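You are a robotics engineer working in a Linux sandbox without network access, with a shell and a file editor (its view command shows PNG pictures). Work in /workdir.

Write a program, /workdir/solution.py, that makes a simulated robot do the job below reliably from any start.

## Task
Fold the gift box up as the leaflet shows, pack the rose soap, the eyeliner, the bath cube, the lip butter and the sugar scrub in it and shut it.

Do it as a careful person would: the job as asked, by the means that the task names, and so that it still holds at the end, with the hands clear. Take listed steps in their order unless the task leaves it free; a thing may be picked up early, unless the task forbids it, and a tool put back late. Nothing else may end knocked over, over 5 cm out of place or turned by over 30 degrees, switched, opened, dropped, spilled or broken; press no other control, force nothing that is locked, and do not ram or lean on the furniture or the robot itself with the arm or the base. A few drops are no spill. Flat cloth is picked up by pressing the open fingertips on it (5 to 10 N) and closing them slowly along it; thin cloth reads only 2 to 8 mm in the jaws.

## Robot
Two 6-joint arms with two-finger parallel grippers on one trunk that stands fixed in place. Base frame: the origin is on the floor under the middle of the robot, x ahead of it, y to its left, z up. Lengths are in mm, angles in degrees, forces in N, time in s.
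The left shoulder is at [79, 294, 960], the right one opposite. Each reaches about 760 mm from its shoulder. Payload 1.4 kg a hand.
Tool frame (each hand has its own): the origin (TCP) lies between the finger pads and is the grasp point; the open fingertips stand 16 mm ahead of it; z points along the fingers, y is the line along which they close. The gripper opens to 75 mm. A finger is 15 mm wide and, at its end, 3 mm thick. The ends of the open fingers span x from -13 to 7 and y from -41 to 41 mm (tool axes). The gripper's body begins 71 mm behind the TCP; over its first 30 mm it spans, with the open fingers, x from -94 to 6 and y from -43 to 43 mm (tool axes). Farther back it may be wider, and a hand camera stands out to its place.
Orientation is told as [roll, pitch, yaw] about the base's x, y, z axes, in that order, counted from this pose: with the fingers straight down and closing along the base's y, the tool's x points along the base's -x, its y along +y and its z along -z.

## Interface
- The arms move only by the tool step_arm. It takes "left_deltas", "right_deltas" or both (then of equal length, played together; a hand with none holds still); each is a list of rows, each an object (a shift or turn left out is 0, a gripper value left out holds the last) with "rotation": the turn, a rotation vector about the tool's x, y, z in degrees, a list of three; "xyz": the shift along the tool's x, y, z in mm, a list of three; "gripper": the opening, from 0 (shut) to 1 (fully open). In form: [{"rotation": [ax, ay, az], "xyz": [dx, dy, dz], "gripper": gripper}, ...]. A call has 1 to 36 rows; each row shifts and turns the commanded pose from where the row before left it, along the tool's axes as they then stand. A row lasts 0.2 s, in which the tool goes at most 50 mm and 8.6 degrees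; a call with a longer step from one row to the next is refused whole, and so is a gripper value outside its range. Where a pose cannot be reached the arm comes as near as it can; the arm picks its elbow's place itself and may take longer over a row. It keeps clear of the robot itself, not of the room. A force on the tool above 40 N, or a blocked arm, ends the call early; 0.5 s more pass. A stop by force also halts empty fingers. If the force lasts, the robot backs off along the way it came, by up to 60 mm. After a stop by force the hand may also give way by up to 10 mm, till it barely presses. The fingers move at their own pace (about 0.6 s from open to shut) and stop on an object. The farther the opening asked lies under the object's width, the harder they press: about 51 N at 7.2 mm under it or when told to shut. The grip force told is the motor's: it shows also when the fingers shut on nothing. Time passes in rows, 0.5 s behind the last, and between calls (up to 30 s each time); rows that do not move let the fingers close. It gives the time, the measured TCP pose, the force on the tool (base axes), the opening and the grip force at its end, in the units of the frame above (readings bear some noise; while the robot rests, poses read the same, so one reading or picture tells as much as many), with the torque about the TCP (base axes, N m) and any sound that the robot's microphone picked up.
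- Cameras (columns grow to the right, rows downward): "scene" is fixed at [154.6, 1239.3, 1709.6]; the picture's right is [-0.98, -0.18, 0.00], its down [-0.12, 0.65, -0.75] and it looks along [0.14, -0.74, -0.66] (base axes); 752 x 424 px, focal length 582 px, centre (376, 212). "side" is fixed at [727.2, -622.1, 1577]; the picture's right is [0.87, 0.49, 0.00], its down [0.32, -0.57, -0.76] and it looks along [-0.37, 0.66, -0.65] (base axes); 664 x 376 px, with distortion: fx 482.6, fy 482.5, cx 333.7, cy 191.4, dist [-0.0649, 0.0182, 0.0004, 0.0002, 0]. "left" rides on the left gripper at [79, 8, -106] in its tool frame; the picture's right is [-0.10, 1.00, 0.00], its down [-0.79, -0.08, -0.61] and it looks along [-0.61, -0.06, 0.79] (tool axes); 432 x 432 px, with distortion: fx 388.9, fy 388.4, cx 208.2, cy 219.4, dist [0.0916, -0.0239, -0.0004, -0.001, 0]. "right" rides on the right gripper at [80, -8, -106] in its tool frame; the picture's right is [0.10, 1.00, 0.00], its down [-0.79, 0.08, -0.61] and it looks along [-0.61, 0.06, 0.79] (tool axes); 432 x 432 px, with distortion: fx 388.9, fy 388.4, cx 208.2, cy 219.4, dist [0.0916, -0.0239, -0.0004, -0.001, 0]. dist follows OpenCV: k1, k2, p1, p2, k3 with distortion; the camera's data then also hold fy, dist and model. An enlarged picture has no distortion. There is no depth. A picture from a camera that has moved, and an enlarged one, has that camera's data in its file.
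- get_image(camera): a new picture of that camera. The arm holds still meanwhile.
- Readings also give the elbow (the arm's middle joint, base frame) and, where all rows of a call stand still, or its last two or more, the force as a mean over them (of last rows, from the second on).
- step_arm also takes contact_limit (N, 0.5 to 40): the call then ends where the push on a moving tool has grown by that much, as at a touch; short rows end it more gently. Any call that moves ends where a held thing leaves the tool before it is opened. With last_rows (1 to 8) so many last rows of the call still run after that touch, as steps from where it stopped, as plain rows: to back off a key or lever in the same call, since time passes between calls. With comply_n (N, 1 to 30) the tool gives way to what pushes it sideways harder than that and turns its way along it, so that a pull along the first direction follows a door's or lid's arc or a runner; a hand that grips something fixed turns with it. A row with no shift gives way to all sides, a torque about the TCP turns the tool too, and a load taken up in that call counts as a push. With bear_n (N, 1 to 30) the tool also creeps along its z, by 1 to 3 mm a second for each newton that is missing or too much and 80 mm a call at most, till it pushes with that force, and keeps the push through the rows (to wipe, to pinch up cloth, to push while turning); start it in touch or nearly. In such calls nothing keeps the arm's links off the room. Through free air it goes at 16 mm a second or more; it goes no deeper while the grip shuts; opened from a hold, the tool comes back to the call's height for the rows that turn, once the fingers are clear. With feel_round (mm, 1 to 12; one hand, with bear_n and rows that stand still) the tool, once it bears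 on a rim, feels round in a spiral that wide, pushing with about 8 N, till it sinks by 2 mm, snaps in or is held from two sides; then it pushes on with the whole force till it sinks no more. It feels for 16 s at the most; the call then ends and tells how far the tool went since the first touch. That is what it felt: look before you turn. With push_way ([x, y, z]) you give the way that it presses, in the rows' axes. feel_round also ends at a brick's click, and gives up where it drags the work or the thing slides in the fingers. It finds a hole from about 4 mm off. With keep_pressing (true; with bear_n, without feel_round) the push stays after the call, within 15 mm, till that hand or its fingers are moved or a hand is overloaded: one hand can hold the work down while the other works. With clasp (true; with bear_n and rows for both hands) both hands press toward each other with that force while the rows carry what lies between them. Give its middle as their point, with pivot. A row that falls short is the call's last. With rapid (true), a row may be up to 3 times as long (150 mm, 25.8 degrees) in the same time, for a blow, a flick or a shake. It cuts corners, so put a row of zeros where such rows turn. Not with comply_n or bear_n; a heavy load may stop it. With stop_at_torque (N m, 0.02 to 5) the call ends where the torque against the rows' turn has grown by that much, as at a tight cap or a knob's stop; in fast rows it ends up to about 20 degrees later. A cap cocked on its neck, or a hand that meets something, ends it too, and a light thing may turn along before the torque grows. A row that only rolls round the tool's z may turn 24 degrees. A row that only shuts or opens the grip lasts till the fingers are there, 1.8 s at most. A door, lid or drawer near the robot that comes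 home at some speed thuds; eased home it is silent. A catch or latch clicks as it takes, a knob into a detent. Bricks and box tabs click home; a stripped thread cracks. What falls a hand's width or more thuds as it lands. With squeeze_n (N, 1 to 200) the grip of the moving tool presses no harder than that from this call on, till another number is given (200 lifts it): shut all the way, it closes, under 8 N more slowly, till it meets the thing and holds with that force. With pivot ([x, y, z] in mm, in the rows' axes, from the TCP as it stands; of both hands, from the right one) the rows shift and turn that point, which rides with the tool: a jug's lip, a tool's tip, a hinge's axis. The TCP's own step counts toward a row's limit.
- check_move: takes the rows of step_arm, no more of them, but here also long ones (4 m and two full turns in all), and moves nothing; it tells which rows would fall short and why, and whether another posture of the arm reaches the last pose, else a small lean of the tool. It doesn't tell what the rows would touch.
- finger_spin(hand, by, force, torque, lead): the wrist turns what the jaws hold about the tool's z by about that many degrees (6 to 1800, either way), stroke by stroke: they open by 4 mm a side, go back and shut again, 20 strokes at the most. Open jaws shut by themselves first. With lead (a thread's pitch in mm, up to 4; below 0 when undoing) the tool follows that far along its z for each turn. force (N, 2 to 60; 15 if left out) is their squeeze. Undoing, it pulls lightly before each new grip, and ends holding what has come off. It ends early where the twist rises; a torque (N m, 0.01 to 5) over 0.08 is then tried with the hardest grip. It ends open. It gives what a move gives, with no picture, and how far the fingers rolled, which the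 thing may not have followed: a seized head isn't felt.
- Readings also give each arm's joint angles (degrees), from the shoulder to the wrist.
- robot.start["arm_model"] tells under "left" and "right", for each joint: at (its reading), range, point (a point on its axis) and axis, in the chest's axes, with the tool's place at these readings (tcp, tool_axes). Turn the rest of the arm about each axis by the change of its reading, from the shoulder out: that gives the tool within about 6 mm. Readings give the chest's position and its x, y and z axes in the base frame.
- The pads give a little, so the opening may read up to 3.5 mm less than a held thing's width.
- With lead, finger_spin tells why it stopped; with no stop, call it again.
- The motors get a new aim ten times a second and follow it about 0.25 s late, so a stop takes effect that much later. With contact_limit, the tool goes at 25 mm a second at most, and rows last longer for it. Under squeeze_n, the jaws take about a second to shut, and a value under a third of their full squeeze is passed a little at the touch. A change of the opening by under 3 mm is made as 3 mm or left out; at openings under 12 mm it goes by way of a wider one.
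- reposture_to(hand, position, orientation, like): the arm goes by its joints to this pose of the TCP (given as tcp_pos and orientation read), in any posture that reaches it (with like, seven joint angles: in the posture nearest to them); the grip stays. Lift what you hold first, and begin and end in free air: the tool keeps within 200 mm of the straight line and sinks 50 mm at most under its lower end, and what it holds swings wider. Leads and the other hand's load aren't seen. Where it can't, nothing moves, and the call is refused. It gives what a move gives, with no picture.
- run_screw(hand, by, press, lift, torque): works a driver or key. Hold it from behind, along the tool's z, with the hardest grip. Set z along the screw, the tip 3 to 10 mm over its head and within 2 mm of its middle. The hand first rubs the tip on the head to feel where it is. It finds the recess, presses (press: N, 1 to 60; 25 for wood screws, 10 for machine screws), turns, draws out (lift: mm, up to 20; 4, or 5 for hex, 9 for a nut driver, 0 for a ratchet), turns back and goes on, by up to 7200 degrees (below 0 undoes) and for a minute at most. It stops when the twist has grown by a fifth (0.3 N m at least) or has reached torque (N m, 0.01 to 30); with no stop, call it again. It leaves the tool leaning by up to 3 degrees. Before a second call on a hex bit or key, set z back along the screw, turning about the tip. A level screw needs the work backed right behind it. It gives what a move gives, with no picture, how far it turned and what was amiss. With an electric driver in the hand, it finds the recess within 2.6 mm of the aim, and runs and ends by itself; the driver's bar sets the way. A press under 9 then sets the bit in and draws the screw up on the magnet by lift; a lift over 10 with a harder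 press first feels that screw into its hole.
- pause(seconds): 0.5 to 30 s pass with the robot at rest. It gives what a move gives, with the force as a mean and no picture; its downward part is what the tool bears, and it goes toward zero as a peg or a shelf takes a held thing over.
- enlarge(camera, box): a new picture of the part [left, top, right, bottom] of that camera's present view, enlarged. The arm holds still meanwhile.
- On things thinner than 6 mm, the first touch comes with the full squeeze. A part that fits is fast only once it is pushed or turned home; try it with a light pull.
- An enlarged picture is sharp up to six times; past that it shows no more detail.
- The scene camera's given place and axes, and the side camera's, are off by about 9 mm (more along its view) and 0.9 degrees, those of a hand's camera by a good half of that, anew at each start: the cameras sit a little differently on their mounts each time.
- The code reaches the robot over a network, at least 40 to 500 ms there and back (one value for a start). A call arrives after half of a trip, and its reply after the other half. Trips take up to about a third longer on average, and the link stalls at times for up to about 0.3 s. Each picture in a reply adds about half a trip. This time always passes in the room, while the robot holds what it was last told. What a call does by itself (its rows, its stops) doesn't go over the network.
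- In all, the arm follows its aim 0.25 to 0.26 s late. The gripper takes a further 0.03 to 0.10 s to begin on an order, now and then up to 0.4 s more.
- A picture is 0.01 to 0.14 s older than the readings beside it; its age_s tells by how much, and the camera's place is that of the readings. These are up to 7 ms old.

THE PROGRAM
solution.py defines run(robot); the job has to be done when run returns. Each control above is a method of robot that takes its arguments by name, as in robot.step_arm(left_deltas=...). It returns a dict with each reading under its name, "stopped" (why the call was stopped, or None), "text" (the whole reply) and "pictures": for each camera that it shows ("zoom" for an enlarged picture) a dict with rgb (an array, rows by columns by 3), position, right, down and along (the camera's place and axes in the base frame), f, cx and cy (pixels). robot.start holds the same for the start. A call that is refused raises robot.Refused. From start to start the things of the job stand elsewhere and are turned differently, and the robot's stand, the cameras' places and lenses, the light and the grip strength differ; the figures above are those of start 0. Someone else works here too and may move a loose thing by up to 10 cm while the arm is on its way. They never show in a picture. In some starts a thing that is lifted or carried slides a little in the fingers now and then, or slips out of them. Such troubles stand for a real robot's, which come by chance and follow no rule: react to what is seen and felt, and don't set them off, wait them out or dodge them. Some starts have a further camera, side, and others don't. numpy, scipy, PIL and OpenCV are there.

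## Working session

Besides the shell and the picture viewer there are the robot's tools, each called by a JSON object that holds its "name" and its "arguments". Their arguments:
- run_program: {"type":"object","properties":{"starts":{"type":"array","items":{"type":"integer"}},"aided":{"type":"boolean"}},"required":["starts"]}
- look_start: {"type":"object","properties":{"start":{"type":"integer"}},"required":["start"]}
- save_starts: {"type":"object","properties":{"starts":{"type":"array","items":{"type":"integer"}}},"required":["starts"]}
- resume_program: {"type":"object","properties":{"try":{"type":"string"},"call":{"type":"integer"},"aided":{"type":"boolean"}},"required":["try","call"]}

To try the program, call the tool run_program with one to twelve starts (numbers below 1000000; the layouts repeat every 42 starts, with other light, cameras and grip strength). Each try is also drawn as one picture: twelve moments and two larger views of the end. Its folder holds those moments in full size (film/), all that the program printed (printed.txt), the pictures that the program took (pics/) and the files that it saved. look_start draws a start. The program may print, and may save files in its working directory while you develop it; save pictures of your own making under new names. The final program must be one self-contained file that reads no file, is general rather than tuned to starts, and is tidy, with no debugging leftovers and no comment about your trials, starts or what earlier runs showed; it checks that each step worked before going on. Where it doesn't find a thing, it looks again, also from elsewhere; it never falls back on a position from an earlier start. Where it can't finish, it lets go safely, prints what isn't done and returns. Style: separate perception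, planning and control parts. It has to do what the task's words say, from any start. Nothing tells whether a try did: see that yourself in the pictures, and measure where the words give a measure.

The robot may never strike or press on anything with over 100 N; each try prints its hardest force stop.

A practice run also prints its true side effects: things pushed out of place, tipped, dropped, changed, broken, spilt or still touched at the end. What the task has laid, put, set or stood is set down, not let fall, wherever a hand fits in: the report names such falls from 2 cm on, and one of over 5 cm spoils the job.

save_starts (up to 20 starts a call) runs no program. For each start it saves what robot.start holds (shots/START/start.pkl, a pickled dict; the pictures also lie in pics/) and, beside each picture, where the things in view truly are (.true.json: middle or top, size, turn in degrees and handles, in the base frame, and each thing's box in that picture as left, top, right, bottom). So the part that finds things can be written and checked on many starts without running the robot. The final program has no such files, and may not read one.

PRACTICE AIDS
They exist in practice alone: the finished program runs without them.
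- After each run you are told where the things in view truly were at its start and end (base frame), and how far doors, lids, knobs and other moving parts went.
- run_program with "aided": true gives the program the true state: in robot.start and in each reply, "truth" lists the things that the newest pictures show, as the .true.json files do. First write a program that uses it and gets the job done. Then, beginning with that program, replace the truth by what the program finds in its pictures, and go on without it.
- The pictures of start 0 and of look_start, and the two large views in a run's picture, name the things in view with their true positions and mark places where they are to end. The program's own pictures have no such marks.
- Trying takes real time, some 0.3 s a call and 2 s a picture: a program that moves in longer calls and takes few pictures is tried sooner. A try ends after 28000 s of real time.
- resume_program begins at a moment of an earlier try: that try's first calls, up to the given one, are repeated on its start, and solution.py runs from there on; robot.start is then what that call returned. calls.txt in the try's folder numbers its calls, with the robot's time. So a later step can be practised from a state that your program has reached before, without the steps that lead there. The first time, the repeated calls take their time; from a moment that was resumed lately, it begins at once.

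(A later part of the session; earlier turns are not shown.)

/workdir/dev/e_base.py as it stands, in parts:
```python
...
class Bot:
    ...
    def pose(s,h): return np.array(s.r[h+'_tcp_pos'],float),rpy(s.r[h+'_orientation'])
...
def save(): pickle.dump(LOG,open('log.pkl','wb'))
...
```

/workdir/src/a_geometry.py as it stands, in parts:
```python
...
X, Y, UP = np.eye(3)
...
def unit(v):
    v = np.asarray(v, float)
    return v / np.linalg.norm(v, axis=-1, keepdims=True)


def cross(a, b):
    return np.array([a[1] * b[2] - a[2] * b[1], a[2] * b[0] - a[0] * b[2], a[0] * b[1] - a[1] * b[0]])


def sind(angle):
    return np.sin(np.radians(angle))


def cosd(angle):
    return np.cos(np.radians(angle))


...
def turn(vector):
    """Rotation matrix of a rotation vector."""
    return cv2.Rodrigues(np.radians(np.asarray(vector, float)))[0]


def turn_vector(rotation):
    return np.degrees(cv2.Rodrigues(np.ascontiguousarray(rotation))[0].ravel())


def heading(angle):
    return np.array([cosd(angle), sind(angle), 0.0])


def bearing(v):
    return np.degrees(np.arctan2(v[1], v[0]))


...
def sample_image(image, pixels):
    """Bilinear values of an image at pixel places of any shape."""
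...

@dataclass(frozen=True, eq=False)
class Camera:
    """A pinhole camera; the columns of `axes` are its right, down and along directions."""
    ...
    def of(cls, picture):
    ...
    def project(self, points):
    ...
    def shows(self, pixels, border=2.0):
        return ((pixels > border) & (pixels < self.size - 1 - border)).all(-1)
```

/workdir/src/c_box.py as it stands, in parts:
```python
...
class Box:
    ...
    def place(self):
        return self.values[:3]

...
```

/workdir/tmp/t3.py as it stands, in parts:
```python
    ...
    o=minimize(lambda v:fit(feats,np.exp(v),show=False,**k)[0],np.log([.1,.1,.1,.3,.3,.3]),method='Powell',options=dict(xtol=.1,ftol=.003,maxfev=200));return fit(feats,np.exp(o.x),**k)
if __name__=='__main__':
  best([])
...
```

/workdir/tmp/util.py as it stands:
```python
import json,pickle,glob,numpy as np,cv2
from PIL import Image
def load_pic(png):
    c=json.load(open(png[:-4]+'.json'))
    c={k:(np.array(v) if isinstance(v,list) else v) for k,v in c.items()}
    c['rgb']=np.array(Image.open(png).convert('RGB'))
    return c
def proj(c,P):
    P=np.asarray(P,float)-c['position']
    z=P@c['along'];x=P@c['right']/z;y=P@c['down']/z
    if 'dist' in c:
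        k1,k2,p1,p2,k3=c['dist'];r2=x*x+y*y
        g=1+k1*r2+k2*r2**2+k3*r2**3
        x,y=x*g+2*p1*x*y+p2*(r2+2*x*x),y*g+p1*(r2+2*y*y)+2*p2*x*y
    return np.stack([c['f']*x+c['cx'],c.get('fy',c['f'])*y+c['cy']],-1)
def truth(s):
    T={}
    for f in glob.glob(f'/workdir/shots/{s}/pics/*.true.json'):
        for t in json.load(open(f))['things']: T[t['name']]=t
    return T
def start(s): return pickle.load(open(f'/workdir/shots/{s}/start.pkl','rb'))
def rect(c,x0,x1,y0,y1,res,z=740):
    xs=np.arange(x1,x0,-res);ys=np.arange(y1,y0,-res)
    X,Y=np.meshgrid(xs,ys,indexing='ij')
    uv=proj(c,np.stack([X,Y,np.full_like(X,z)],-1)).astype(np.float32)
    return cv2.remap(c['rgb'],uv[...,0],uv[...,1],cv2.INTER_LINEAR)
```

View /workdir/tmp/m.png

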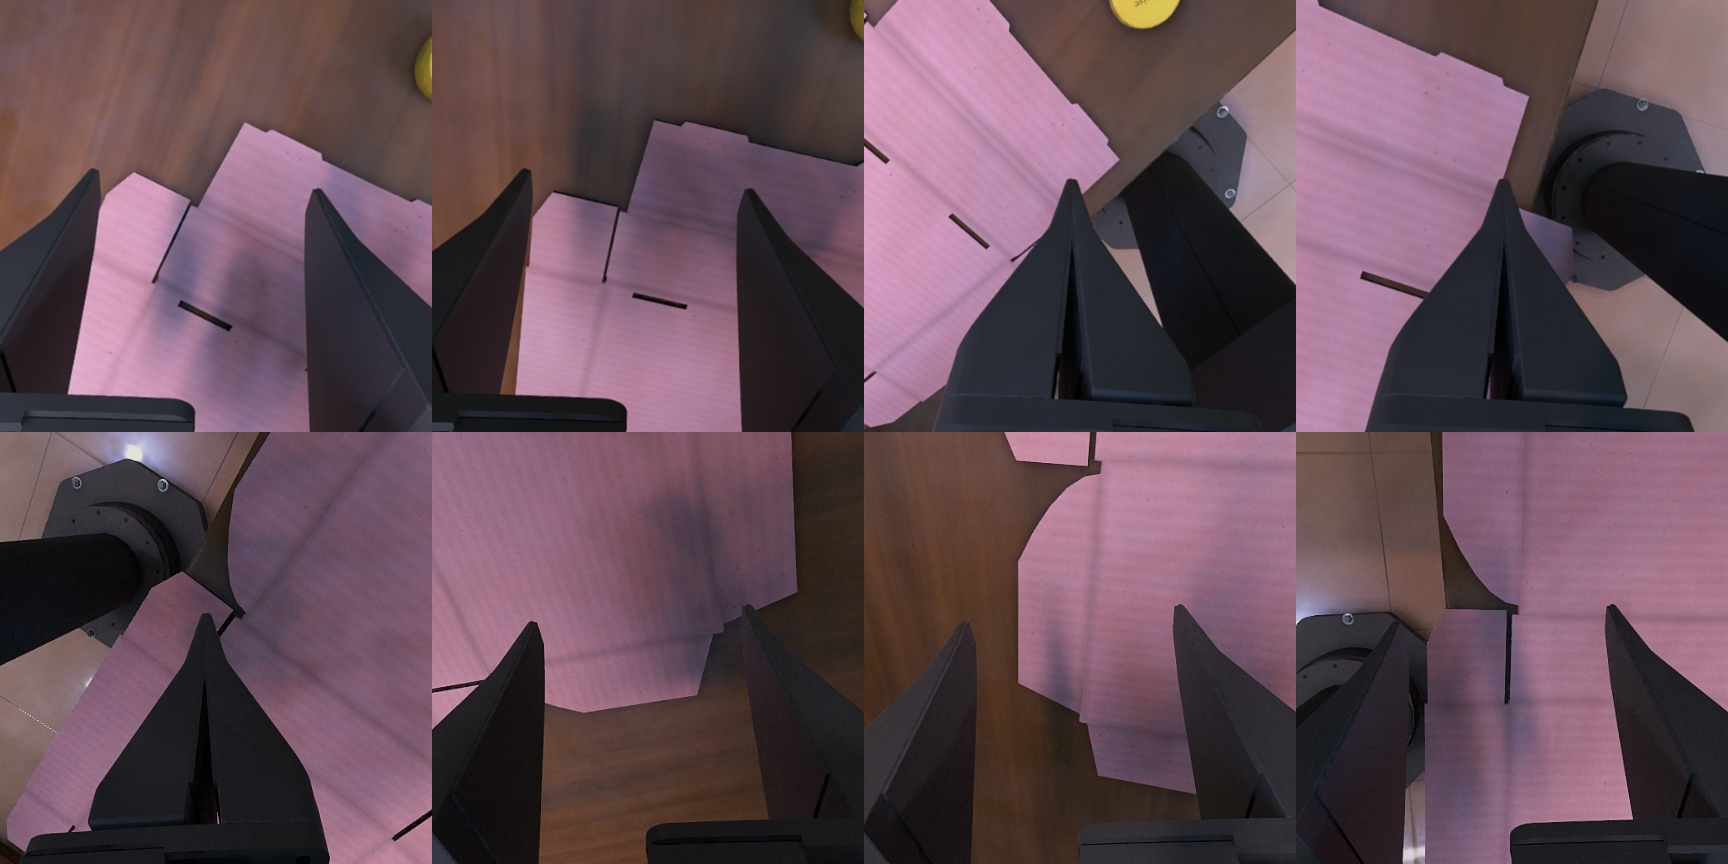

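```bash
cd /workdir; python - <<'E'
import pickle,numpy as np
np.set_printoptions(precision=2,suppress=True,linewidth=200)
A=[];
for s in range(46):
    st=pickle.load(open(f'shots/{s}/start.pkl','rb'))
    A.append([*st['chest position'],*np.array(st['chest axes']).ravel()[[1,2,5]]*57.3,*st['left_tcp_pos'],*st['right_tcp_pos']])
A=np.array(A);print(A.min(0));print(A.max(0))
print(st.keys());print(st['arm_model']['left'])
S=pickle.load(open('runs/022_start28/snaps.pkl','rb'))
print({k:v for k,v in S[0]['pic'].items() if k!='rgb'});print({k:v for k,v in pickle.load(open(f'shots/28/start.pkl','rb'))['pictures']['scene'].items() if k!='rgb'})
from PIL import Image
ims=[Image.open(f'shots/{s}/pics/000_{c}.png').convert('RGB') for s,c in ((12,'scene'),(12,'side'),(31,'scene'),(31,'side'))]
M=Image.new('RGB',(1504,848))
for i,im in enumerate(ims): M.paste(im,((i%2)*752,(i//2)*424))
M.save('tmp/m.png')
E
```

```text
[  -0.2    -0.2   959.7    -0.03    0.      0.    256.1    -7.7   951.6   213.4  -578.2   949.4 ]
[   0.2     0.2   960.2     0.02    0.      0.    368.1   249.8  1002.2   377.5   -54.8  1032.7 ]
dict_keys(['stopped', 'text', 'time', 'left_tcp_pos', 'left_orientation', 'left_wrist_force', 'left_moment', 'left_width', 'left_grip_force', 'left_joint angles', 'left_elbow', 'right_tcp_pos', 'right_orientation', 'right_wrist_force', 'right_moment', 'right_width', 'right_grip_force', 'right_joint angles', 'right_elbow', 'chest position', 'chest axes', 'pictures', 'arm_model'])
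{'at': [47.35, 23.61, 0.0, 82.39, 74.43, 90.23, 47.15], 'range': [[-148.0, 173.0], [-88.0, 118.0], [0.0, 0.0], [2.0, 175.0], [-88.0, 88.0], [2.0, 178.0], [-118.0, 118.0]], 'point': [[60.0, 300.0, -40.9], [73.5, 285.3, 0.0], [73.5, 285.3, 0.0], [145.2, 207.5, 241.9], [315.9, 22.1, 232.0], [342.3, -6.5, 157.8], [315.5, 22.8, 122.8]], 'axis': [[0.0, 0.0, -1.0], [0.7355, 0.6775, 0.0], [0.0, 0.0, 0.0], [0.7355, 0.6775, 0.0], [0.7355, 0.6775, 0.0], [0.6775, -0.7355, -0.0075], [0.0022, -0.0082, 1.0]], 'slides': [False, False, False, False, False, False, False], 'tcp': [271.2, 24.1, -8.1], 'tool_axes': [[-1.0, 0.0034, 0.0022], [0.0034, 1.0, 0.0082], [-0.0022, 0.0082, -1.0]]}
{'position': array([ 257.1, 1072.1, 1637.4]), 'right': array([-0.98, -0.21,  0.  ]), 'down': array([-0.13,  0.61, -0.78]), 'along': array([ 0.17, -0.76, -0.62]), 'f': 835.9, 'cx': 345.1, 'cy': 119.3, 'age_s': 0.092}
{'position': array([ 257.1, 1072.1, 1637.4]), 'right': array([-0.98, -0.21,  0.  ]), 'down': array([-0.13,  0.61, -0.78]), 'along': array([ 0.17, -0.76, -0.62]), 'f': 581.6, 'cx': 376.0, 'cy': 212.0, 'age_s': 0.082}
```

View /workdir/tmp/m.png

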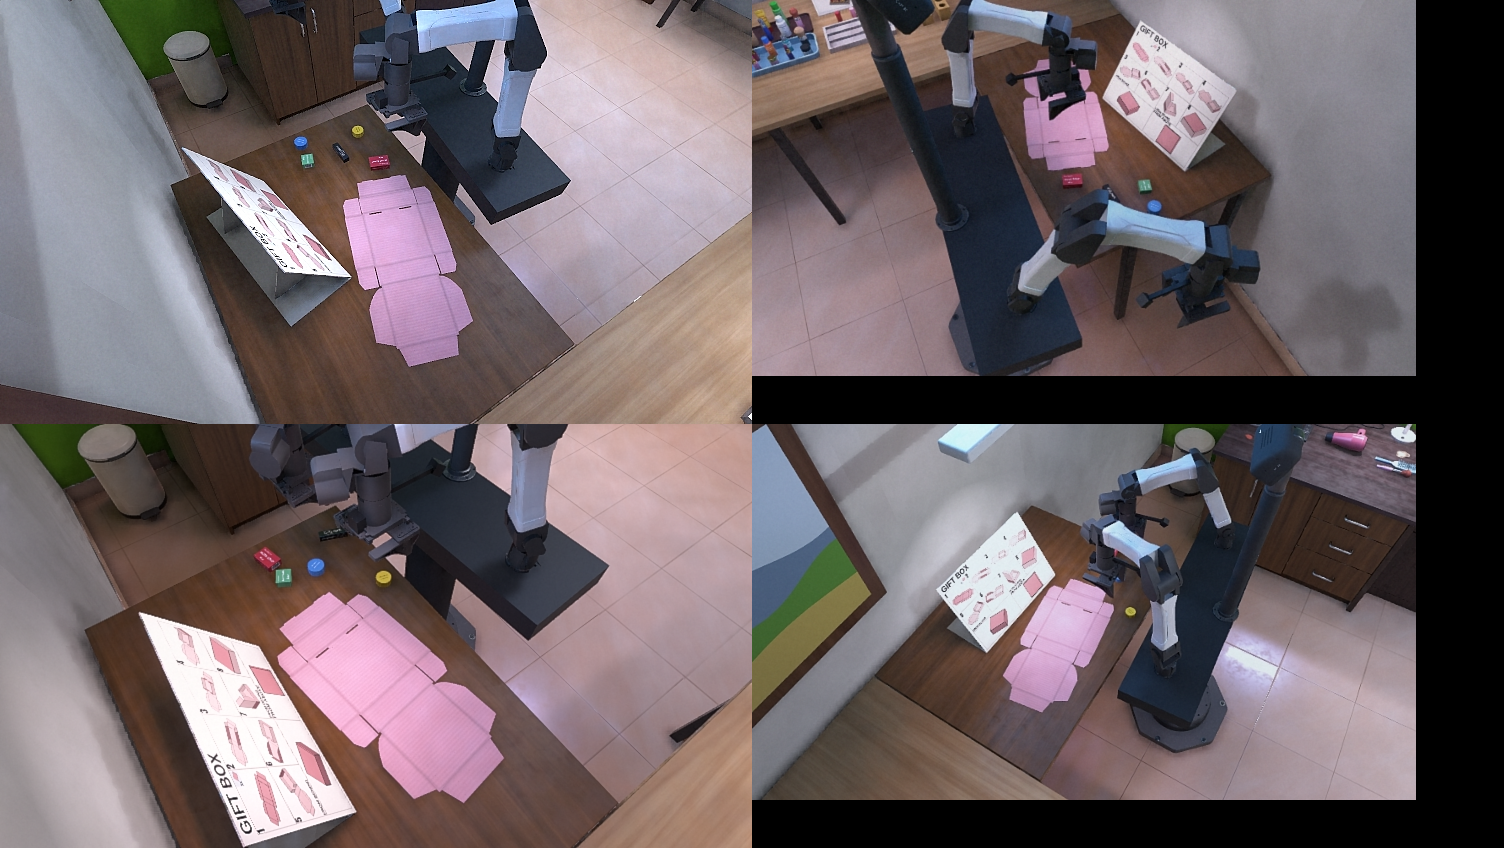

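```bash
cd /workdir; cat > tmp/t6.py <<'E'
exec(open('/workdir/src/a_geometry.py').read())
import sys;sys.path.insert(0,'tmp')
from util import start
from scipy.optimize import least_squares
np.set_printoptions(precision=1,suppress=True,linewidth=200)
def quad(pic):
    im=pic['rgb'].astype(int);m=(im.min(2)>185).astype(np.uint8)
    m=cv2.morphologyEx(m,cv2.MORPH_OPEN,np.ones((3,3)))
    cs,_=cv2.findContours(m,cv2.RETR_EXTERNAL,cv2.CHAIN_APPROX_NONE)
    cam=Camera.of(pic);best=None
    for c in sorted(cs,key=cv2.contourArea)[-3:]:
        h=cv2.convexHull(c);a=cv2.approxPolyDP(h,4,True)
        if len(a)==4 and cam.shows(a[:,0]).all() and cv2.contourArea(c)>3000: best=a[:,0].astype(float)
    return cam,best
def model(v):
    x,y,yaw,W,H,t,z=v;n=heading(yaw);s=np.cross(UP,n);u=n*cosd(t)+UP*sind(t);o=np.array([x,y,740+z])
    return np.array([o-s*W/2,o+s*W/2,o+s*W/2+u*H,o-s*W/2+u*H])
R=[]
for s in range(46):
    P=start(s)['pictures'];Q=[quad(P[k]) for k in('scene','side')]
    if any(q[1] is None for q in Q): continue
    def f(v):
        r=[]
        for c,q in Q:
            p=c.project(model(v));r.append(min((np.roll(q[::d],k,0)-p for k in range(4) for d in(1,-1)),key=lambda e:(e**2).sum()).ravel())
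        return np.concatenate(r+[[v[6]]])
    o=least_squares(f,[680,200,0,400,300,60,0]);print(s,o.x,'%.1f'%np.sqrt(np.mean(o.fun**2)));R.append(o.x)
print(np.median(R,0))
E
python tmp/t6.py
```

```text
nan
numpy/_core/fromnumeric.py:3860: RuntimeWarning: Mean of empty slice.
  return _methods._mean(a, axis=axis, dtype=dtype,
numpy/_core/_methods.py:144: RuntimeWarning: invalid value encountered in scalar divide
  ret = ret.dtype.type(ret / rcount)
```

```bash
cd /workdir; cat > tmp/t7.py <<'E'
import sys;sys.path.insert(0,'tmp')
from util import *
ims=[]
for s in (0,2,4,5,12,15,20,26,31,33,39,41):
    im=start(s)['pictures']['scene']['rgb'];m=im.min(2).astype(np.uint8)
    ims.append(np.hstack([cv2.resize(im,(376,212)),cv2.resize(cv2.applyColorMap(m,cv2.COLORMAP_TURBO)[...,::-1],(376,212))]))
Image.fromarray(np.vstack([np.hstack(ims[i:i+2]) for i in range(0,12,2)])).save('tmp/m.png')
E
python tmp/t7.py
```

```text
(no output)
```

View /workdir/tmp/m.png

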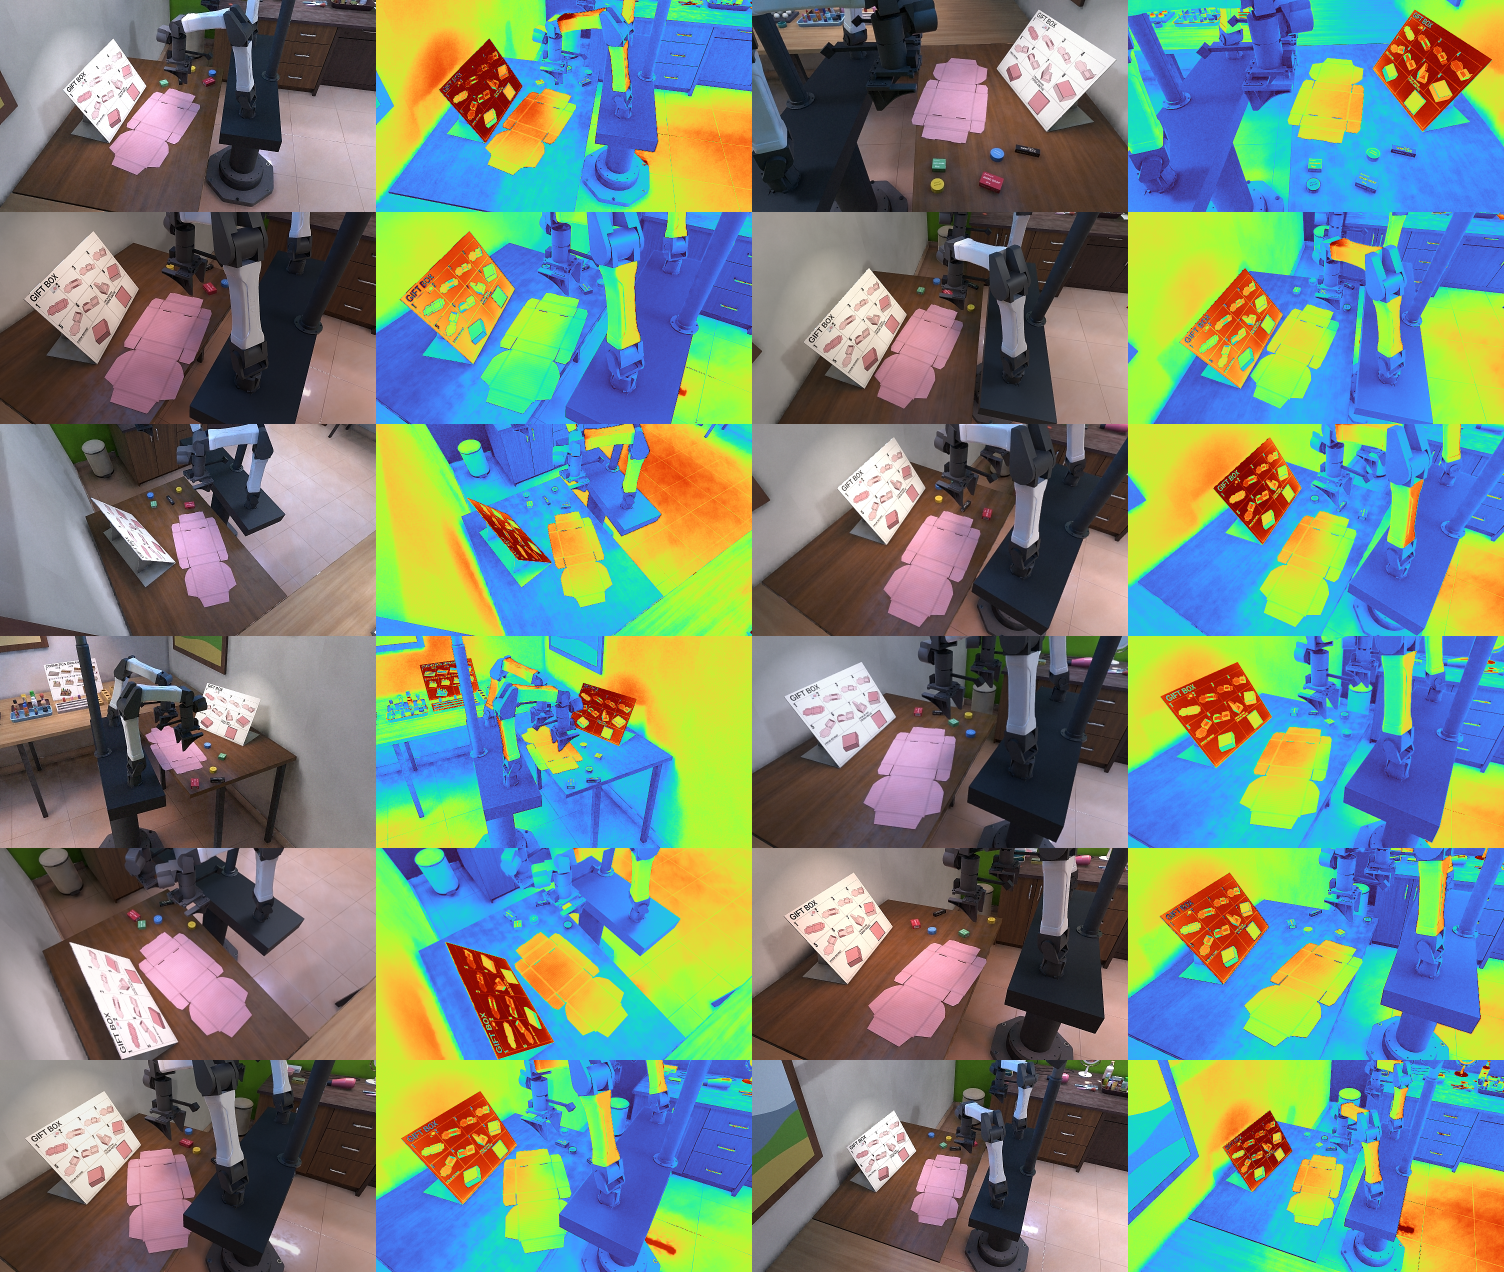

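```bash
cd /workdir; cat > tmp/t6.py <<'E'
exec(open('/workdir/src/a_geometry.py').read())
import sys;sys.path.insert(0,'tmp')
from util import start,Image
from scipy.optimize import minimize
np.set_printoptions(precision=1,suppress=True,linewidth=200)
def rim(c,d,n=14):
    I,O=[],[];m=c.mean(0)
    for a,b in zip(c,np.roll(c,-1,0)):
        p=a+(b-a)*((np.arange(n)+.5)/n)[:,None];t=unit(b-a);w=m-a;w=unit(w-t*(w@t));I.append(p+w*d);O.append(p-w*d)
    return np.vstack(I),np.vstack(O)
def put(P,pl):
    c,s=cosd(pl[:,2:]),sind(pl[:,2:]);return np.stack([pl[:,:1]+c*P[:,0]-s*P[:,1],pl[:,1:2]+s*P[:,0]+c*P[:,1],P[:,2]+0*c],-1)
def score(cam,im,I,O,pl,cap):
    a,b=cam.project(put(I,pl)),cam.project(put(O,pl))
    return (np.clip(sample_image(im,a)-sample_image(im,b),-cap,cap)*cam.shows(a)*cam.shows(b)).mean(1)/cap
def grid(c,r,s): return np.array(list(itertools.product(*[x+np.arange(-a,a+1e-6,b) for x,a,b in zip(c,r,s)])))
def sheet(W,H,t,z=0):
    u=np.array([cosd(t),0,sind(t)]);o=UP*(740+z);return np.array([o-Y*W/2,o+Y*W/2,o+Y*W/2+u*H,o-Y*W/2+u*H])
if __name__=='__main__':
  R=[]
  for s in range(0,46,2):
    P=start(s)['pictures'];V=[(Camera.of(P[k]),np.log(cv2.dilate(P[k]['rgb'].min(2),np.ones((1,1))).astype(np.float32)+20)) for k in('scene','side')]
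    pl=np.array([700,200,0.])
    for d,r,st in((25,(200,400,45),(25,25,7.5)),(10,(30,30,9),(8,8,3))):
        g=grid(pl,r,st);pl=g[sum(score(c,im,*rim(sheet(400,290,60),d),g,.3) for c,im in V).argmax()]
    v=np.array([*pl,400,290,60,0,0,0,0])
    for d in(12,6,3):
        v=minimize(lambda v:-sum(score(c,im,*rim(sheet(*v[3:6]),d,30),v[None,:3]+k*v[7:10],.5)[0] for k,(c,im) in enumerate(V)),v,method='Powell').x
    print(s,v);R.append(v)
  print(np.median(R,0))
E
python tmp/t6.py
```

```text
0 [628.6 268.9  -6.4 390.3 279.2  60.6   0.   -1.8   8.7   0.5]
2 [735.  211.8  19.3 405.4 298.9  61.4   0.   -6.3  -8.   -2.2]
4 [602.1 182.9  12.6 412.1 285.6  58.9   0.   -0.6  -0.8   1.7]
6 [667.5  26.9   2.2 399.8 286.6  60.6   0.    2.6  -5.6  -1.1]
8 [560.2 196.4  16.3 391.7 291.5  58.7   0.   -4.9  -0.8  -3.2]
10 [660.7 330.3  -6.4 397.9 283.8  60.    0.    2.    5.4   1.4]
12 [628.1 202.6  17.8 394.5 292.1  60.5   0.    5.    5.3  -1.2]
14 [857.8 180.3   0.4 396.1 297.8  62.1   0.  -18.1   8.5   0.2]
16 [719.6  87.1 -12.8 408.  291.   58.4   0.   18.6   8.9   8.4]
18 [632.9  22.5 -13.3 405.  287.   59.5   0.    0.1   3.6   0.7]
20 [676.5 149.5  27.6 406.7 292.1  59.9   0.    2.9   6.9  -1.4]
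22 [608.3 317.6   3.5 402.5 298.6  59.7   0.   -1.2  -1.1   0.8]
24 [628.6 196.1   3.5 418.3 310.2  59.6   0.  -11.6   0.1   1.7]
26 [706.1 284.1  14.8 416.  285.9  61.9   0.    9.3   8.5  -2.7]
28 [697.6 167.6 -12.7 402.2 304.4  59.2   0.    0.7   0.5   0.3]
30 [611.1 125.9  -0.8 400.8 290.7  60.5   0.   -8.4  -8.   -0.9]
32 [634.4 119.5 -22.9 395.2 286.9  60.5   0.   10.6   5.9   0. ]
34 [668.1 300.1   2.6 418.  306.9  59.9   0.   -9.7  10.4  -0.9]
36 [728.5 232.4 -21.5 419.3 310.3  60.2   0.   -4.    1.    2.2]
38 [735.2  31.4 -13.5 402.7 293.5  59.7   0.    5.8  -8.1   0.1]
40 [753.7   3.1  12.5 398.1 290.   60.    0.   -2.    6.6   0. ]
42 [624.5 268.8 -10.4 404.9 298.2  60.5   0.   -0.2  -0.9  -1.2]
44 [731.2 215.4  21.5 404.5 290.8  59.5   0.    0.2  -0.1  -0.1]
[667.5 196.1   2.2 402.7 291.5  60.    0.   -0.2   1.    0. ]
```

```bash
cd /workdir; cat > tmp/t8.py <<'E'
exec(open('/workdir/tmp/t6.py').read().split('if __name__')[0])
def top(D,L): return np.array([[0,0,740],[D,0,740],[D,L,740],[0,L,740.]])
R=[];ims=[]
for s in range(0,46,2):
    P=start(s)['pictures']
    def img(rgb):
        f=cv2.blur(rgb.astype(np.float32),(3,3))+10;return np.log(f[...,0]/f[...,2])-.35*np.abs(np.log(f[...,0]/100))
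    V=[(Camera.of(P[k]),img(P[k]['rgb'])) for k in('scene','side')]
    pl=np.array([250,-380,0.])
    for d,r,st in((30,(250,200,24),(25,25,3)),(12,(30,30,3),(8,8,1))):
        g=grid(pl,r,st);pl=g[sum(score(c,im,*rim(top(650,1200),d,25),g,.15) for c,im in V).argmax()]
    v=np.array([*pl,650,1200,0,0,0])
    for d in(25,10):
        v=minimize(lambda v:-sum(score(c,im,*rim(top(*v[3:5]),d,50),v[None,:3]+k*v[5:],.15)[0] for k,(c,im) in enumerate(V))+(v[5:]**2/[1e4,1e4,100]).sum(),v,method='Powell').x
    print(s,v);R.append(v)
    im=P['scene']['rgb'].copy();cv2.polylines(im,[V[0][0].project(put(top(*v[3:5]),v[None,:3])[0]).astype(np.int32)],True,(0,255,0));ims.append(cv2.resize(im,(376,212)))
print(np.median(R,0))
Image.fromarray(np.vstack([np.hstack(ims[i:i+4]) for i in range(0,20,4)])).save('tmp/m.png')
E
python tmp/t8.py
```

```text
0 [ 183.5 -421.6   -3.   684.3 1203.8   -0.3   -6.6    0.5]
2 [ 170.4 -198.3   14.8  651.1 1214.1   -4.4  -18.3   -0.1]
4 [ 331.4 -377.1    4.6  653.4 1194.5    4.6    5.5    0. ]
6 [ 126.  -475.6  -18.6  672.6 1202.2   -2.6   -5.1   -0.2]
8 [ 234.1 -512.4    7.2  655.7 1205.1    6.     1.5   -0.4]
10 [ 242.7 -454.8   16.8  652.2 1199.3    0.4    1.4   -0.1]
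12 [ 301.2 -351.5    8.1  677.  1192.9   -0.7    6.1    0.3]
14 [ 318.4 -232.9    1.   654.  1173.8    2.4   -3.6   -0.8]
16 [ 185.7 -248.3   -6.3  652.7 1171.6    0.8    2.2    0.2]
18 [ 148.  -411.5   -4.1  697.   937.6   -4.2    0.1   -0.1]
20 [ 224.4 -409.4   10.6  632.8 1200.3   -2.5    4.9    1. ]
22 [ 233.7 -249.8    8.5  643.3 1195.3    6.4   -1.8   -0.2]
24 [ 201.8 -301.3   -0.8  715.4 1135.4   -4.9   19.    -0.2]
26 [ 220.3 -190.4    3.2  648.8 1175.2   -0.9   -3.8    0. ]
28 [ 268.1 -572.6   -4.5  655.1 1188.6    1.5    2.4    0.6]
30 [  45.4 -427.1    0.3  637.9 1193.2    4.1   -2.5   -0. ]
32 [ 201.2 -309.4   -1.3  628.4 1210.     0.6   -1.3   -0.3]
34 [ 133.6 -509.4    1.1  631.9 1203.1   10.     9.6   -0.2]
36 [  96.5 -594.5   -0.   643.6 1184.3   -0.6   -1.5    0. ]
38 [ 110.2 -335.3   -1.   645.  1183.5    3.1   -0.    -0.1]
40 [  -3.7 -552.6   -6.   653.6 1202.6    0.8    1.2    0.3]
42 [ 183.7 -179.5   -5.   658.7 1198.5    5.7   -2.6   -0. ]
44 [ 277.2 -405.9   11.1  674.4 1193.5   -3.3   -5.4    0.6]
[ 201.2 -405.9    0.3  653.4 1194.5    0.6   -0.    -0. ]
```

View /workdir/tmp/m.png

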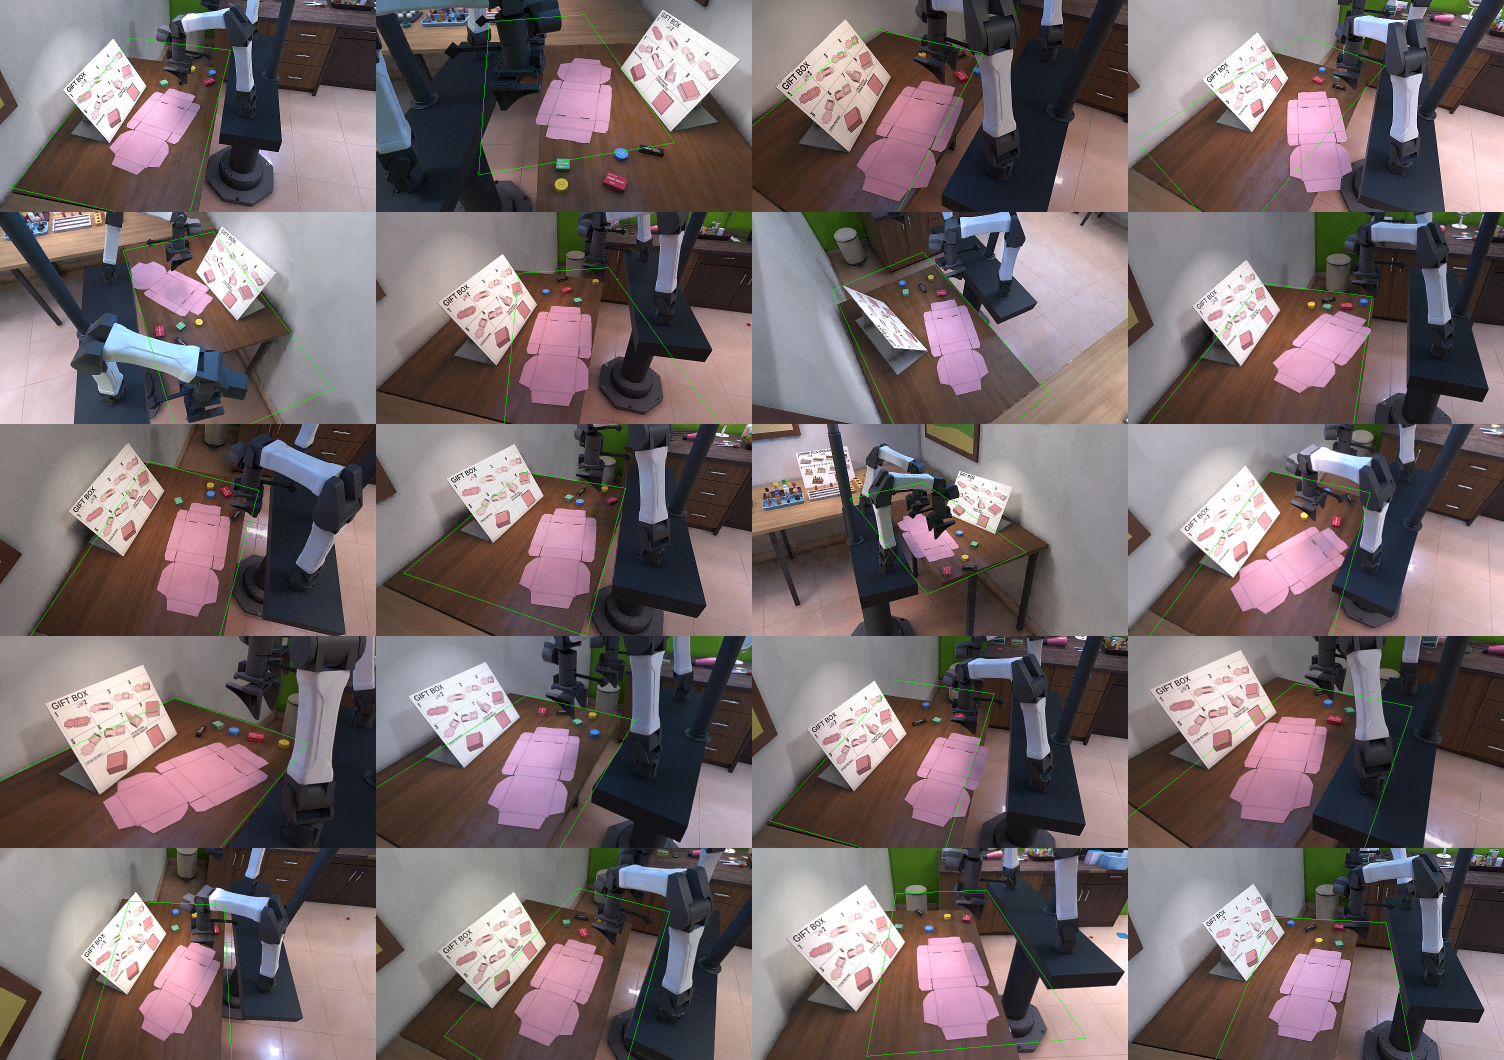

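```bash
cd /workdir
python - <<'E'
s=open('src/a_geometry.py').read()
s=s.replace('''@dataclass(frozen=True, eq=False)
class Camera:''','''def grid(centre, reach, step):
    """All places within `reach` of a centre, `step` apart on each axis."""
    return np.array(list(itertools.product(*[c + s * np.arange(-round(r / s), round(r / s) + 1)
                                             for c, r, s in zip(centre, reach, step)])))


def put(points, places):
    """Points, given in a thing's own axes, for each of its places (x, y, yaw): places x points x 3."""
    places = np.asarray(places, float)[..., None, :]
    c, s = cosd(places[..., 2]), sind(places[..., 2])
    x, y, z = np.asarray(points, float).T
    return np.stack([places[..., 0] + c * x - s * y, places[..., 1] + s * x + c * y, z + 0 * c], -1)


def beyond_box(points, low, high):
    """Distance of points to an axis-parallel box, negative inside."""
    out = np.maximum(low - points, points - high)
    return np.linalg.norm(np.maximum(out, 0), axis=-1) + np.minimum(out.max(-1), 0)


@dataclass(frozen=True, eq=False)
class Pose:
    """A hand's pose: the point between its fingertips and its axes (z along the fingers, y across the jaws)."""
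    point: np.ndarray
    axes: np.ndarray

    @classmethod
    def placing(cls, local, at, axes):
        """The pose that brings a point of the hand to a place."""
        return cls(at - axes @ local, axes)

    def at(self, local):
        return self.point + self.axes @ local

    def shifted(self, shift):
        return Pose(self.point + shift, self.axes)

    def backed(self, distance):
        return self.shifted(-distance * self.axes[:, 2])

    def turned(self, vector, about):
        rotation = turn(vector)
        return Pose(about + rotation @ (self.point - about), rotation @ self.axes)

    def gap(self, other):
        """Distance and angle to another pose."""
        return np.linalg.norm(other.point - self.point), np.linalg.norm(turn_vector(self.axes.T @ other.axes))

    def toward(self, other, share):
        return Pose(self.point + share * (other.point - self.point),
                    self.axes @ turn(share * turn_vector(self.axes.T @ other.axes)))


def hand_axes(across, tilt=0.0, lean=0.0, flip=1):
    """Axes of a hand that points down and closes along `across`.

    `tilt` swings the wrist away from `across`, `lean` swings it toward the hand's camera,
    and `flip` (1 or -1) picks the side on which the camera stands.
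    """
    y = flip * across
    upright = np.stack([cross(y, -UP), y, -UP], 1)
    return turn(cross(across, UP) * tilt) @ upright @ turn(-Y * lean)


@dataclass(frozen=True, eq=False)
class Camera:''')
open('src/a_geometry.py','w').write(s)
E
cat > src/b_robot.py <<'E'


# ======================================================================================
# Models: the robot
# ======================================================================================
# An arm is described in its zero posture, with the upper arm upright and the hand pointing ahead.

SIGN = {"left": 1, "right": -1}
OTHER = {"left": "right", "right": "left"}
JAWS = 75.0
TIP_AHEAD = 16.0
ZERO_JOINTS = np.array([0.0, 0.0, 90.0, 0.0, 90.0, 0.0])
JOINT_LOW = np.array([-148.0, -88.0, 22.0, -88.0, 2.0, -118.0])
JOINT_HIGH = np.array([173.0, 118.0, 175.0, 88.0, 178.0, 118.0])
JOINT_POINTS = np.array([[60, 0, -40.9], [80, 0, 0], [80, 0, 264], [325, 0, 324], [399, 0, 363.5], [434.3, 0, 324]])
JOINT_AXES = {side: np.array([[0, 0, -s], Y, Y, Y, [0, 0, s], [-s, 0, 0]], float) for side, s in SIGN.items()}
ZERO_HAND = Pose(np.array([565.3 + TIP_AHEAD, 0.0, 280.0]), np.array([[0.0, 0, 1], [0, 1, 0], [-1, 0, 0]]))
SHOULDER = {side: np.array([60.0, 300.0 * s, 960.0]) for side, s in SIGN.items()}
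LENS = {side: np.array([79.5, 8.0 * s, -122.0]) for side, s in SIGN.items()}
LENS_ALONG = {side: unit([-0.61, -0.06 * s, 0.79]) for side, s in SIGN.items()}
MASSES = ((1, (80, 0, 132), 1.3), (2, (200, 0, 320), 1.0), (3, (380, 0, 350), 0.46), (4, (420, 0, 324), 0.35),
          (5, (480, 0, 324), 0.75))
MOTOR_GIVE = np.degrees(1 / np.array([300.0, 350.0, 300.0, 20.0, 10.0, 13.0]))  # degrees for each N m
GEAR_GIVE = np.array([0.12, 0.04, 0.07, 0.45, 0.57, 0.31])  # the part that the readings don't show
_SPIN = {side: np.array([np.cross(np.eye(3), a) for a in axes]) for side, axes in JOINT_AXES.items()}


def link_frames(side, joints):
    """Rotation and origin of the six links, for one posture or many."""
    joints = np.asarray(joints, float)
    angles = np.radians(joints - ZERO_JOINTS)[..., None, None]
    turns = np.eye(3) + np.sin(angles) * _SPIN[side] + (1 - np.cos(angles)) * (_SPIN[side] @ _SPIN[side])
    rotation, origin = np.eye(3), SHOULDER[side] * [0, 1, 1]
    rotations, origins = [], []
    for i, point in enumerate(JOINT_POINTS):
        turned = rotation @ turns[..., i, :, :]
        rotation, origin = turned, origin + (rotation - turned) @ point
        rotations.append(rotation)
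        origins.append(origin)
    return np.stack(rotations, -3), np.stack(origins, -2)


def hand_pose(side, joints):
    rotations, origins = link_frames(side, joints)
    return Pose(origins[5] + rotations[5] @ ZERO_HAND.point, rotations[5] @ ZERO_HAND.axes)


def joint_lines(side, joints):
    """Axis of each joint and a point on it."""
    rotations, origins = link_frames(side, joints)
    return (np.einsum("nij,nj->ni", rotations, JOINT_AXES[side]),
            origins + np.einsum("nij,nj->ni", rotations, JOINT_POINTS))


def joint_torques(side, joints, force, at):
    axes, points = joint_lines(side, joints)
    return (axes * np.cross(at - points, force)).sum(1) / 1000


def sag(side, joints):
    """How far the joints give under the arm's own weight."""
    rotations, origins = link_frames(side, joints)
    return GEAR_GIVE * sum(joint_torques(side, joints, -9.81 * mass * UP, origins[link] + rotations[link] @ centre)
                           * (np.arange(6) <= link) for link, centre, mass in MASSES)


def solve_joints(side, pose):
    """The joint angles for a pose; beyond the arm's reach they lie outside their range."""
    upper, fore, crook = 264.0, np.hypot(245, 60), np.degrees(np.arctan2(60, 245))
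    wrist = pose.at([-44.0, 0.0, -166.3 - TIP_AHEAD]) - SHOULDER[side]
    yaw = bearing(wrist)
    m = turn(-UP * yaw) @ pose.axes @ ZERO_HAND.axes.T
    pitch = np.degrees(np.arctan2(-m[2, 0], m[0, 0]))
    swing = np.degrees(np.arcsin(np.clip(m[1, 0], -1, 1)))
    roll = np.degrees(np.arctan2(-m[1, 2], m[1, 1]))
    ahead, up = np.hypot(wrist[0], wrist[1]) - 20 - 74 * cosd(pitch), wrist[2] + 74 * sind(pitch)
    span = np.clip(np.hypot(ahead, up), 20, upper + fore - 0.01)
    shoulder = np.degrees(np.arctan2(ahead, up) - np.arccos((upper**2 + span**2 - fore**2) / (2 * upper * span)))
    elbow = 180 + crook - np.degrees(np.arccos((upper**2 + fore**2 - span**2) / (2 * upper * fore)))
    elbow -= (np.hypot(ahead, up) - span) / 4
    s = SIGN[side]
    return np.array([-s * yaw, shoulder, elbow, pitch - shoulder - elbow + 90, 90 + s * swing, -s * roll])


def joint_room(joints):
    """How far the tightest joint is from its limit."""
    return np.minimum(joints - JOINT_LOW, JOINT_HIGH - joints).min(-1)


def _spheres():
    """Rows of link, centre, radius, jaw (-1, 1, or 0 for none) and part."""
    rows = [(0, (60, 0, -55), 48), (1, (80, 0, 0), 55), *[(1, (80, 0, z), 40) for z in (70, 130, 190)],
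            (2, (80, 0, 264), 58), (2, (125, 0, 315), 48), *[(2, (x, 0, 324), 36) for x in (185, 230, 275)],
            (3, (325, 0, 324), 48), (3, (360, 0, 360), 38), (3, (399, 0, 385), 42), (4, (408, 0, 324), 40)]
    rows = [(link, centre, radius, 0, 0 if link < 2 else 1) for link, centre, radius in rows]
    body = [((-44, 0, -132), 33), ((85, 0, -128), 25), ((52, 0, -130), 13), ((22, 0, -128), 14)]
    body += [((x, y, -103), 20) for x in (-76, -44, -12) for y in (-26, 0, 26)]
    rows += [(5, ZERO_HAND.at(centre), radius, 0, 2) for centre, radius in body]
    for jaw in (-1, 1):
        for depth, radius, places in ((3, 3, (4, -4)), (14, 4, (3, -6, -14)), (28, 5, (2, -8, -17, -26)),
                                      (44, 7, (0, -12, -24, -37)), (62, 10, (-3, -19, -35, -52)),
                                      (80, 13, (-8, -32, -56, -80))):
            rows += [(5, ZERO_HAND.at([x, jaw * (radius - 1), -depth]), radius, jaw, 4 if depth < 70 else 3)
                     for x in places]
    return [np.array(column) for column in zip(*rows)]


SPHERE_LINK, SPHERE_CENTRE, RADII, SPHERE_JAW, SPHERE_PART = _spheres()
UPPER_ARM, HAND, FINGERS = SPHERE_PART == 0, SPHERE_PART >= 2, SPHERE_PART == 4


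def arm_spheres(side, joints, opening):
    """Centres of the spheres that cover an arm, for one posture or many."""
    rotations, origins = link_frames(side, joints)
    centres = SPHERE_CENTRE + (np.asarray(opening, float)[..., None] * SPHERE_JAW / 2)[..., None] * Y
    return origins[..., SPHERE_LINK, :] + (rotations[..., SPHERE_LINK, :, :] @ centres[..., None])[..., 0]


def beyond_trunk(points):
    """Distance to the plate that carries the arms and to the mast on it."""
    plate = beyond_box(points, np.array([-45.0, -450, 850]), np.array([165.0, 450, 893]))
    return np.minimum(plate, np.hypot(points[..., 0], points[..., 1]) - 45)
E
cat > tmp/lib.py <<'E'
import glob,pickle,sys
for f in sorted(glob.glob('/workdir/src/[a-y]_*.py')): exec(compile(open(f).read(),f,'exec'))
from PIL import Image
np.set_printoptions(precision=1,suppress=True,linewidth=200)
def start(s): return pickle.load(open(f'/workdir/shots/{s}/start.pkl','rb'))
def truth(s):
    import json
    T={}
    for f in glob.glob(f'/workdir/shots/{s}/pics/*.true.json'):
        for t in json.load(open(f))['things']: T[t['name']]=t
    return T
def montage(ims,cols,out='/workdir/tmp/m.png'):
    h=max(i.shape[0] for i in ims);w=max(i.shape[1] for i in ims);M=np.zeros((h*((len(ims)+cols-1)//cols),w*cols,3),np.uint8)
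    for k,i in enumerate(ims): M[k//cols*h:k//cols*h+i.shape[0],k%cols*w:k%cols*w+i.shape[1]]=i
    Image.fromarray(M).save(out)
E
cat > tmp/t9.py <<'E'
exec(open('/workdir/tmp/lib.py').read())
ims=[]
for s,c,box in ((2,'scene',(0,0,380,300)),(12,'side',(150,0,560,340)),(31,'scene',(230,0,620,240)),(0,'left',(0,0,432,432))):
    st=start(s);cam=Camera.of(st['pictures'][c]);k=2 if c!='left' else 1;im=cv2.resize((255*(st['pictures'][c]['rgb']/255)**.6).astype(np.uint8),None,fx=k,fy=k)
    for h in SIGN:
        q=np.delete(st[h+'_joint angles'],2);p=hand_pose(h,q);print(p.backed(16).point-st[h+'_tcp_pos'],solve_joints(h,p)-q,sag(h,q))
        C=arm_spheres(h,q,75)
        for x,r,d in zip(cam.project(C),RADII,cam.depth(C)):
            if d>40: cv2.circle(im,tuple((x*k).astype(int)),int(r*cam.focal[0]/d*k),(0,255,0))
    cv2.polylines(im,[(cam.project(np.array([[0,45,893],[0,45,1400],[0,-45,1400],[0,-45,893.],[45,0,893],[45,0,1400]]))*k).astype(np.int32)],False,(255,0,0))
    ims.append(im[box[1]*k:box[3]*k,box[0]*k:box[2]*k])
montage(ims,2)
E
python tmp/t9.py
```

```text
[ 0.1 -0.2 -0.1] [ 0.  0. -0.  0.  0.  0.] [ 0.   0.3  0.4  0.1 -0.  -0. ]
[-0.2  0.1 -0.2] [-0.  0. -0.  0.  0. -0.] [ 0.   0.3  0.4  0.1  0.  -0. ]
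[-0.   0.1  0.4] [ 0.  0. -0.  0.  0.  0.] [ 0.   0.2  0.4  0.1  0.  -0. ]
[0.1 0.  0.1] [ 0. -0. -0.  0.  0.  0.] [ 0.   0.4  0.4  0.1 -0.  -0. ]
[-0.3 -0.2  0.3] [ 0. -0. -0.  0.  0.  0.] [ 0.   0.3  0.4  0.1 -0.   0. ]
[-0.1  0.3 -0.1] [-0. -0. -0.  0.  0. -0.] [ 0.   0.4  0.4  0.1 -0.  -0. ]
[ 0.1  0.3 -0.3] [ 0.  0. -0.  0.  0.  0.] [ 0.   0.3  0.4  0.1  0.  -0. ]
[0.5 0.  0. ] [-0. -0.  0. -0.  0.  0.] [ 0.   0.2  0.4  0.1 -0.  -0. ]
```

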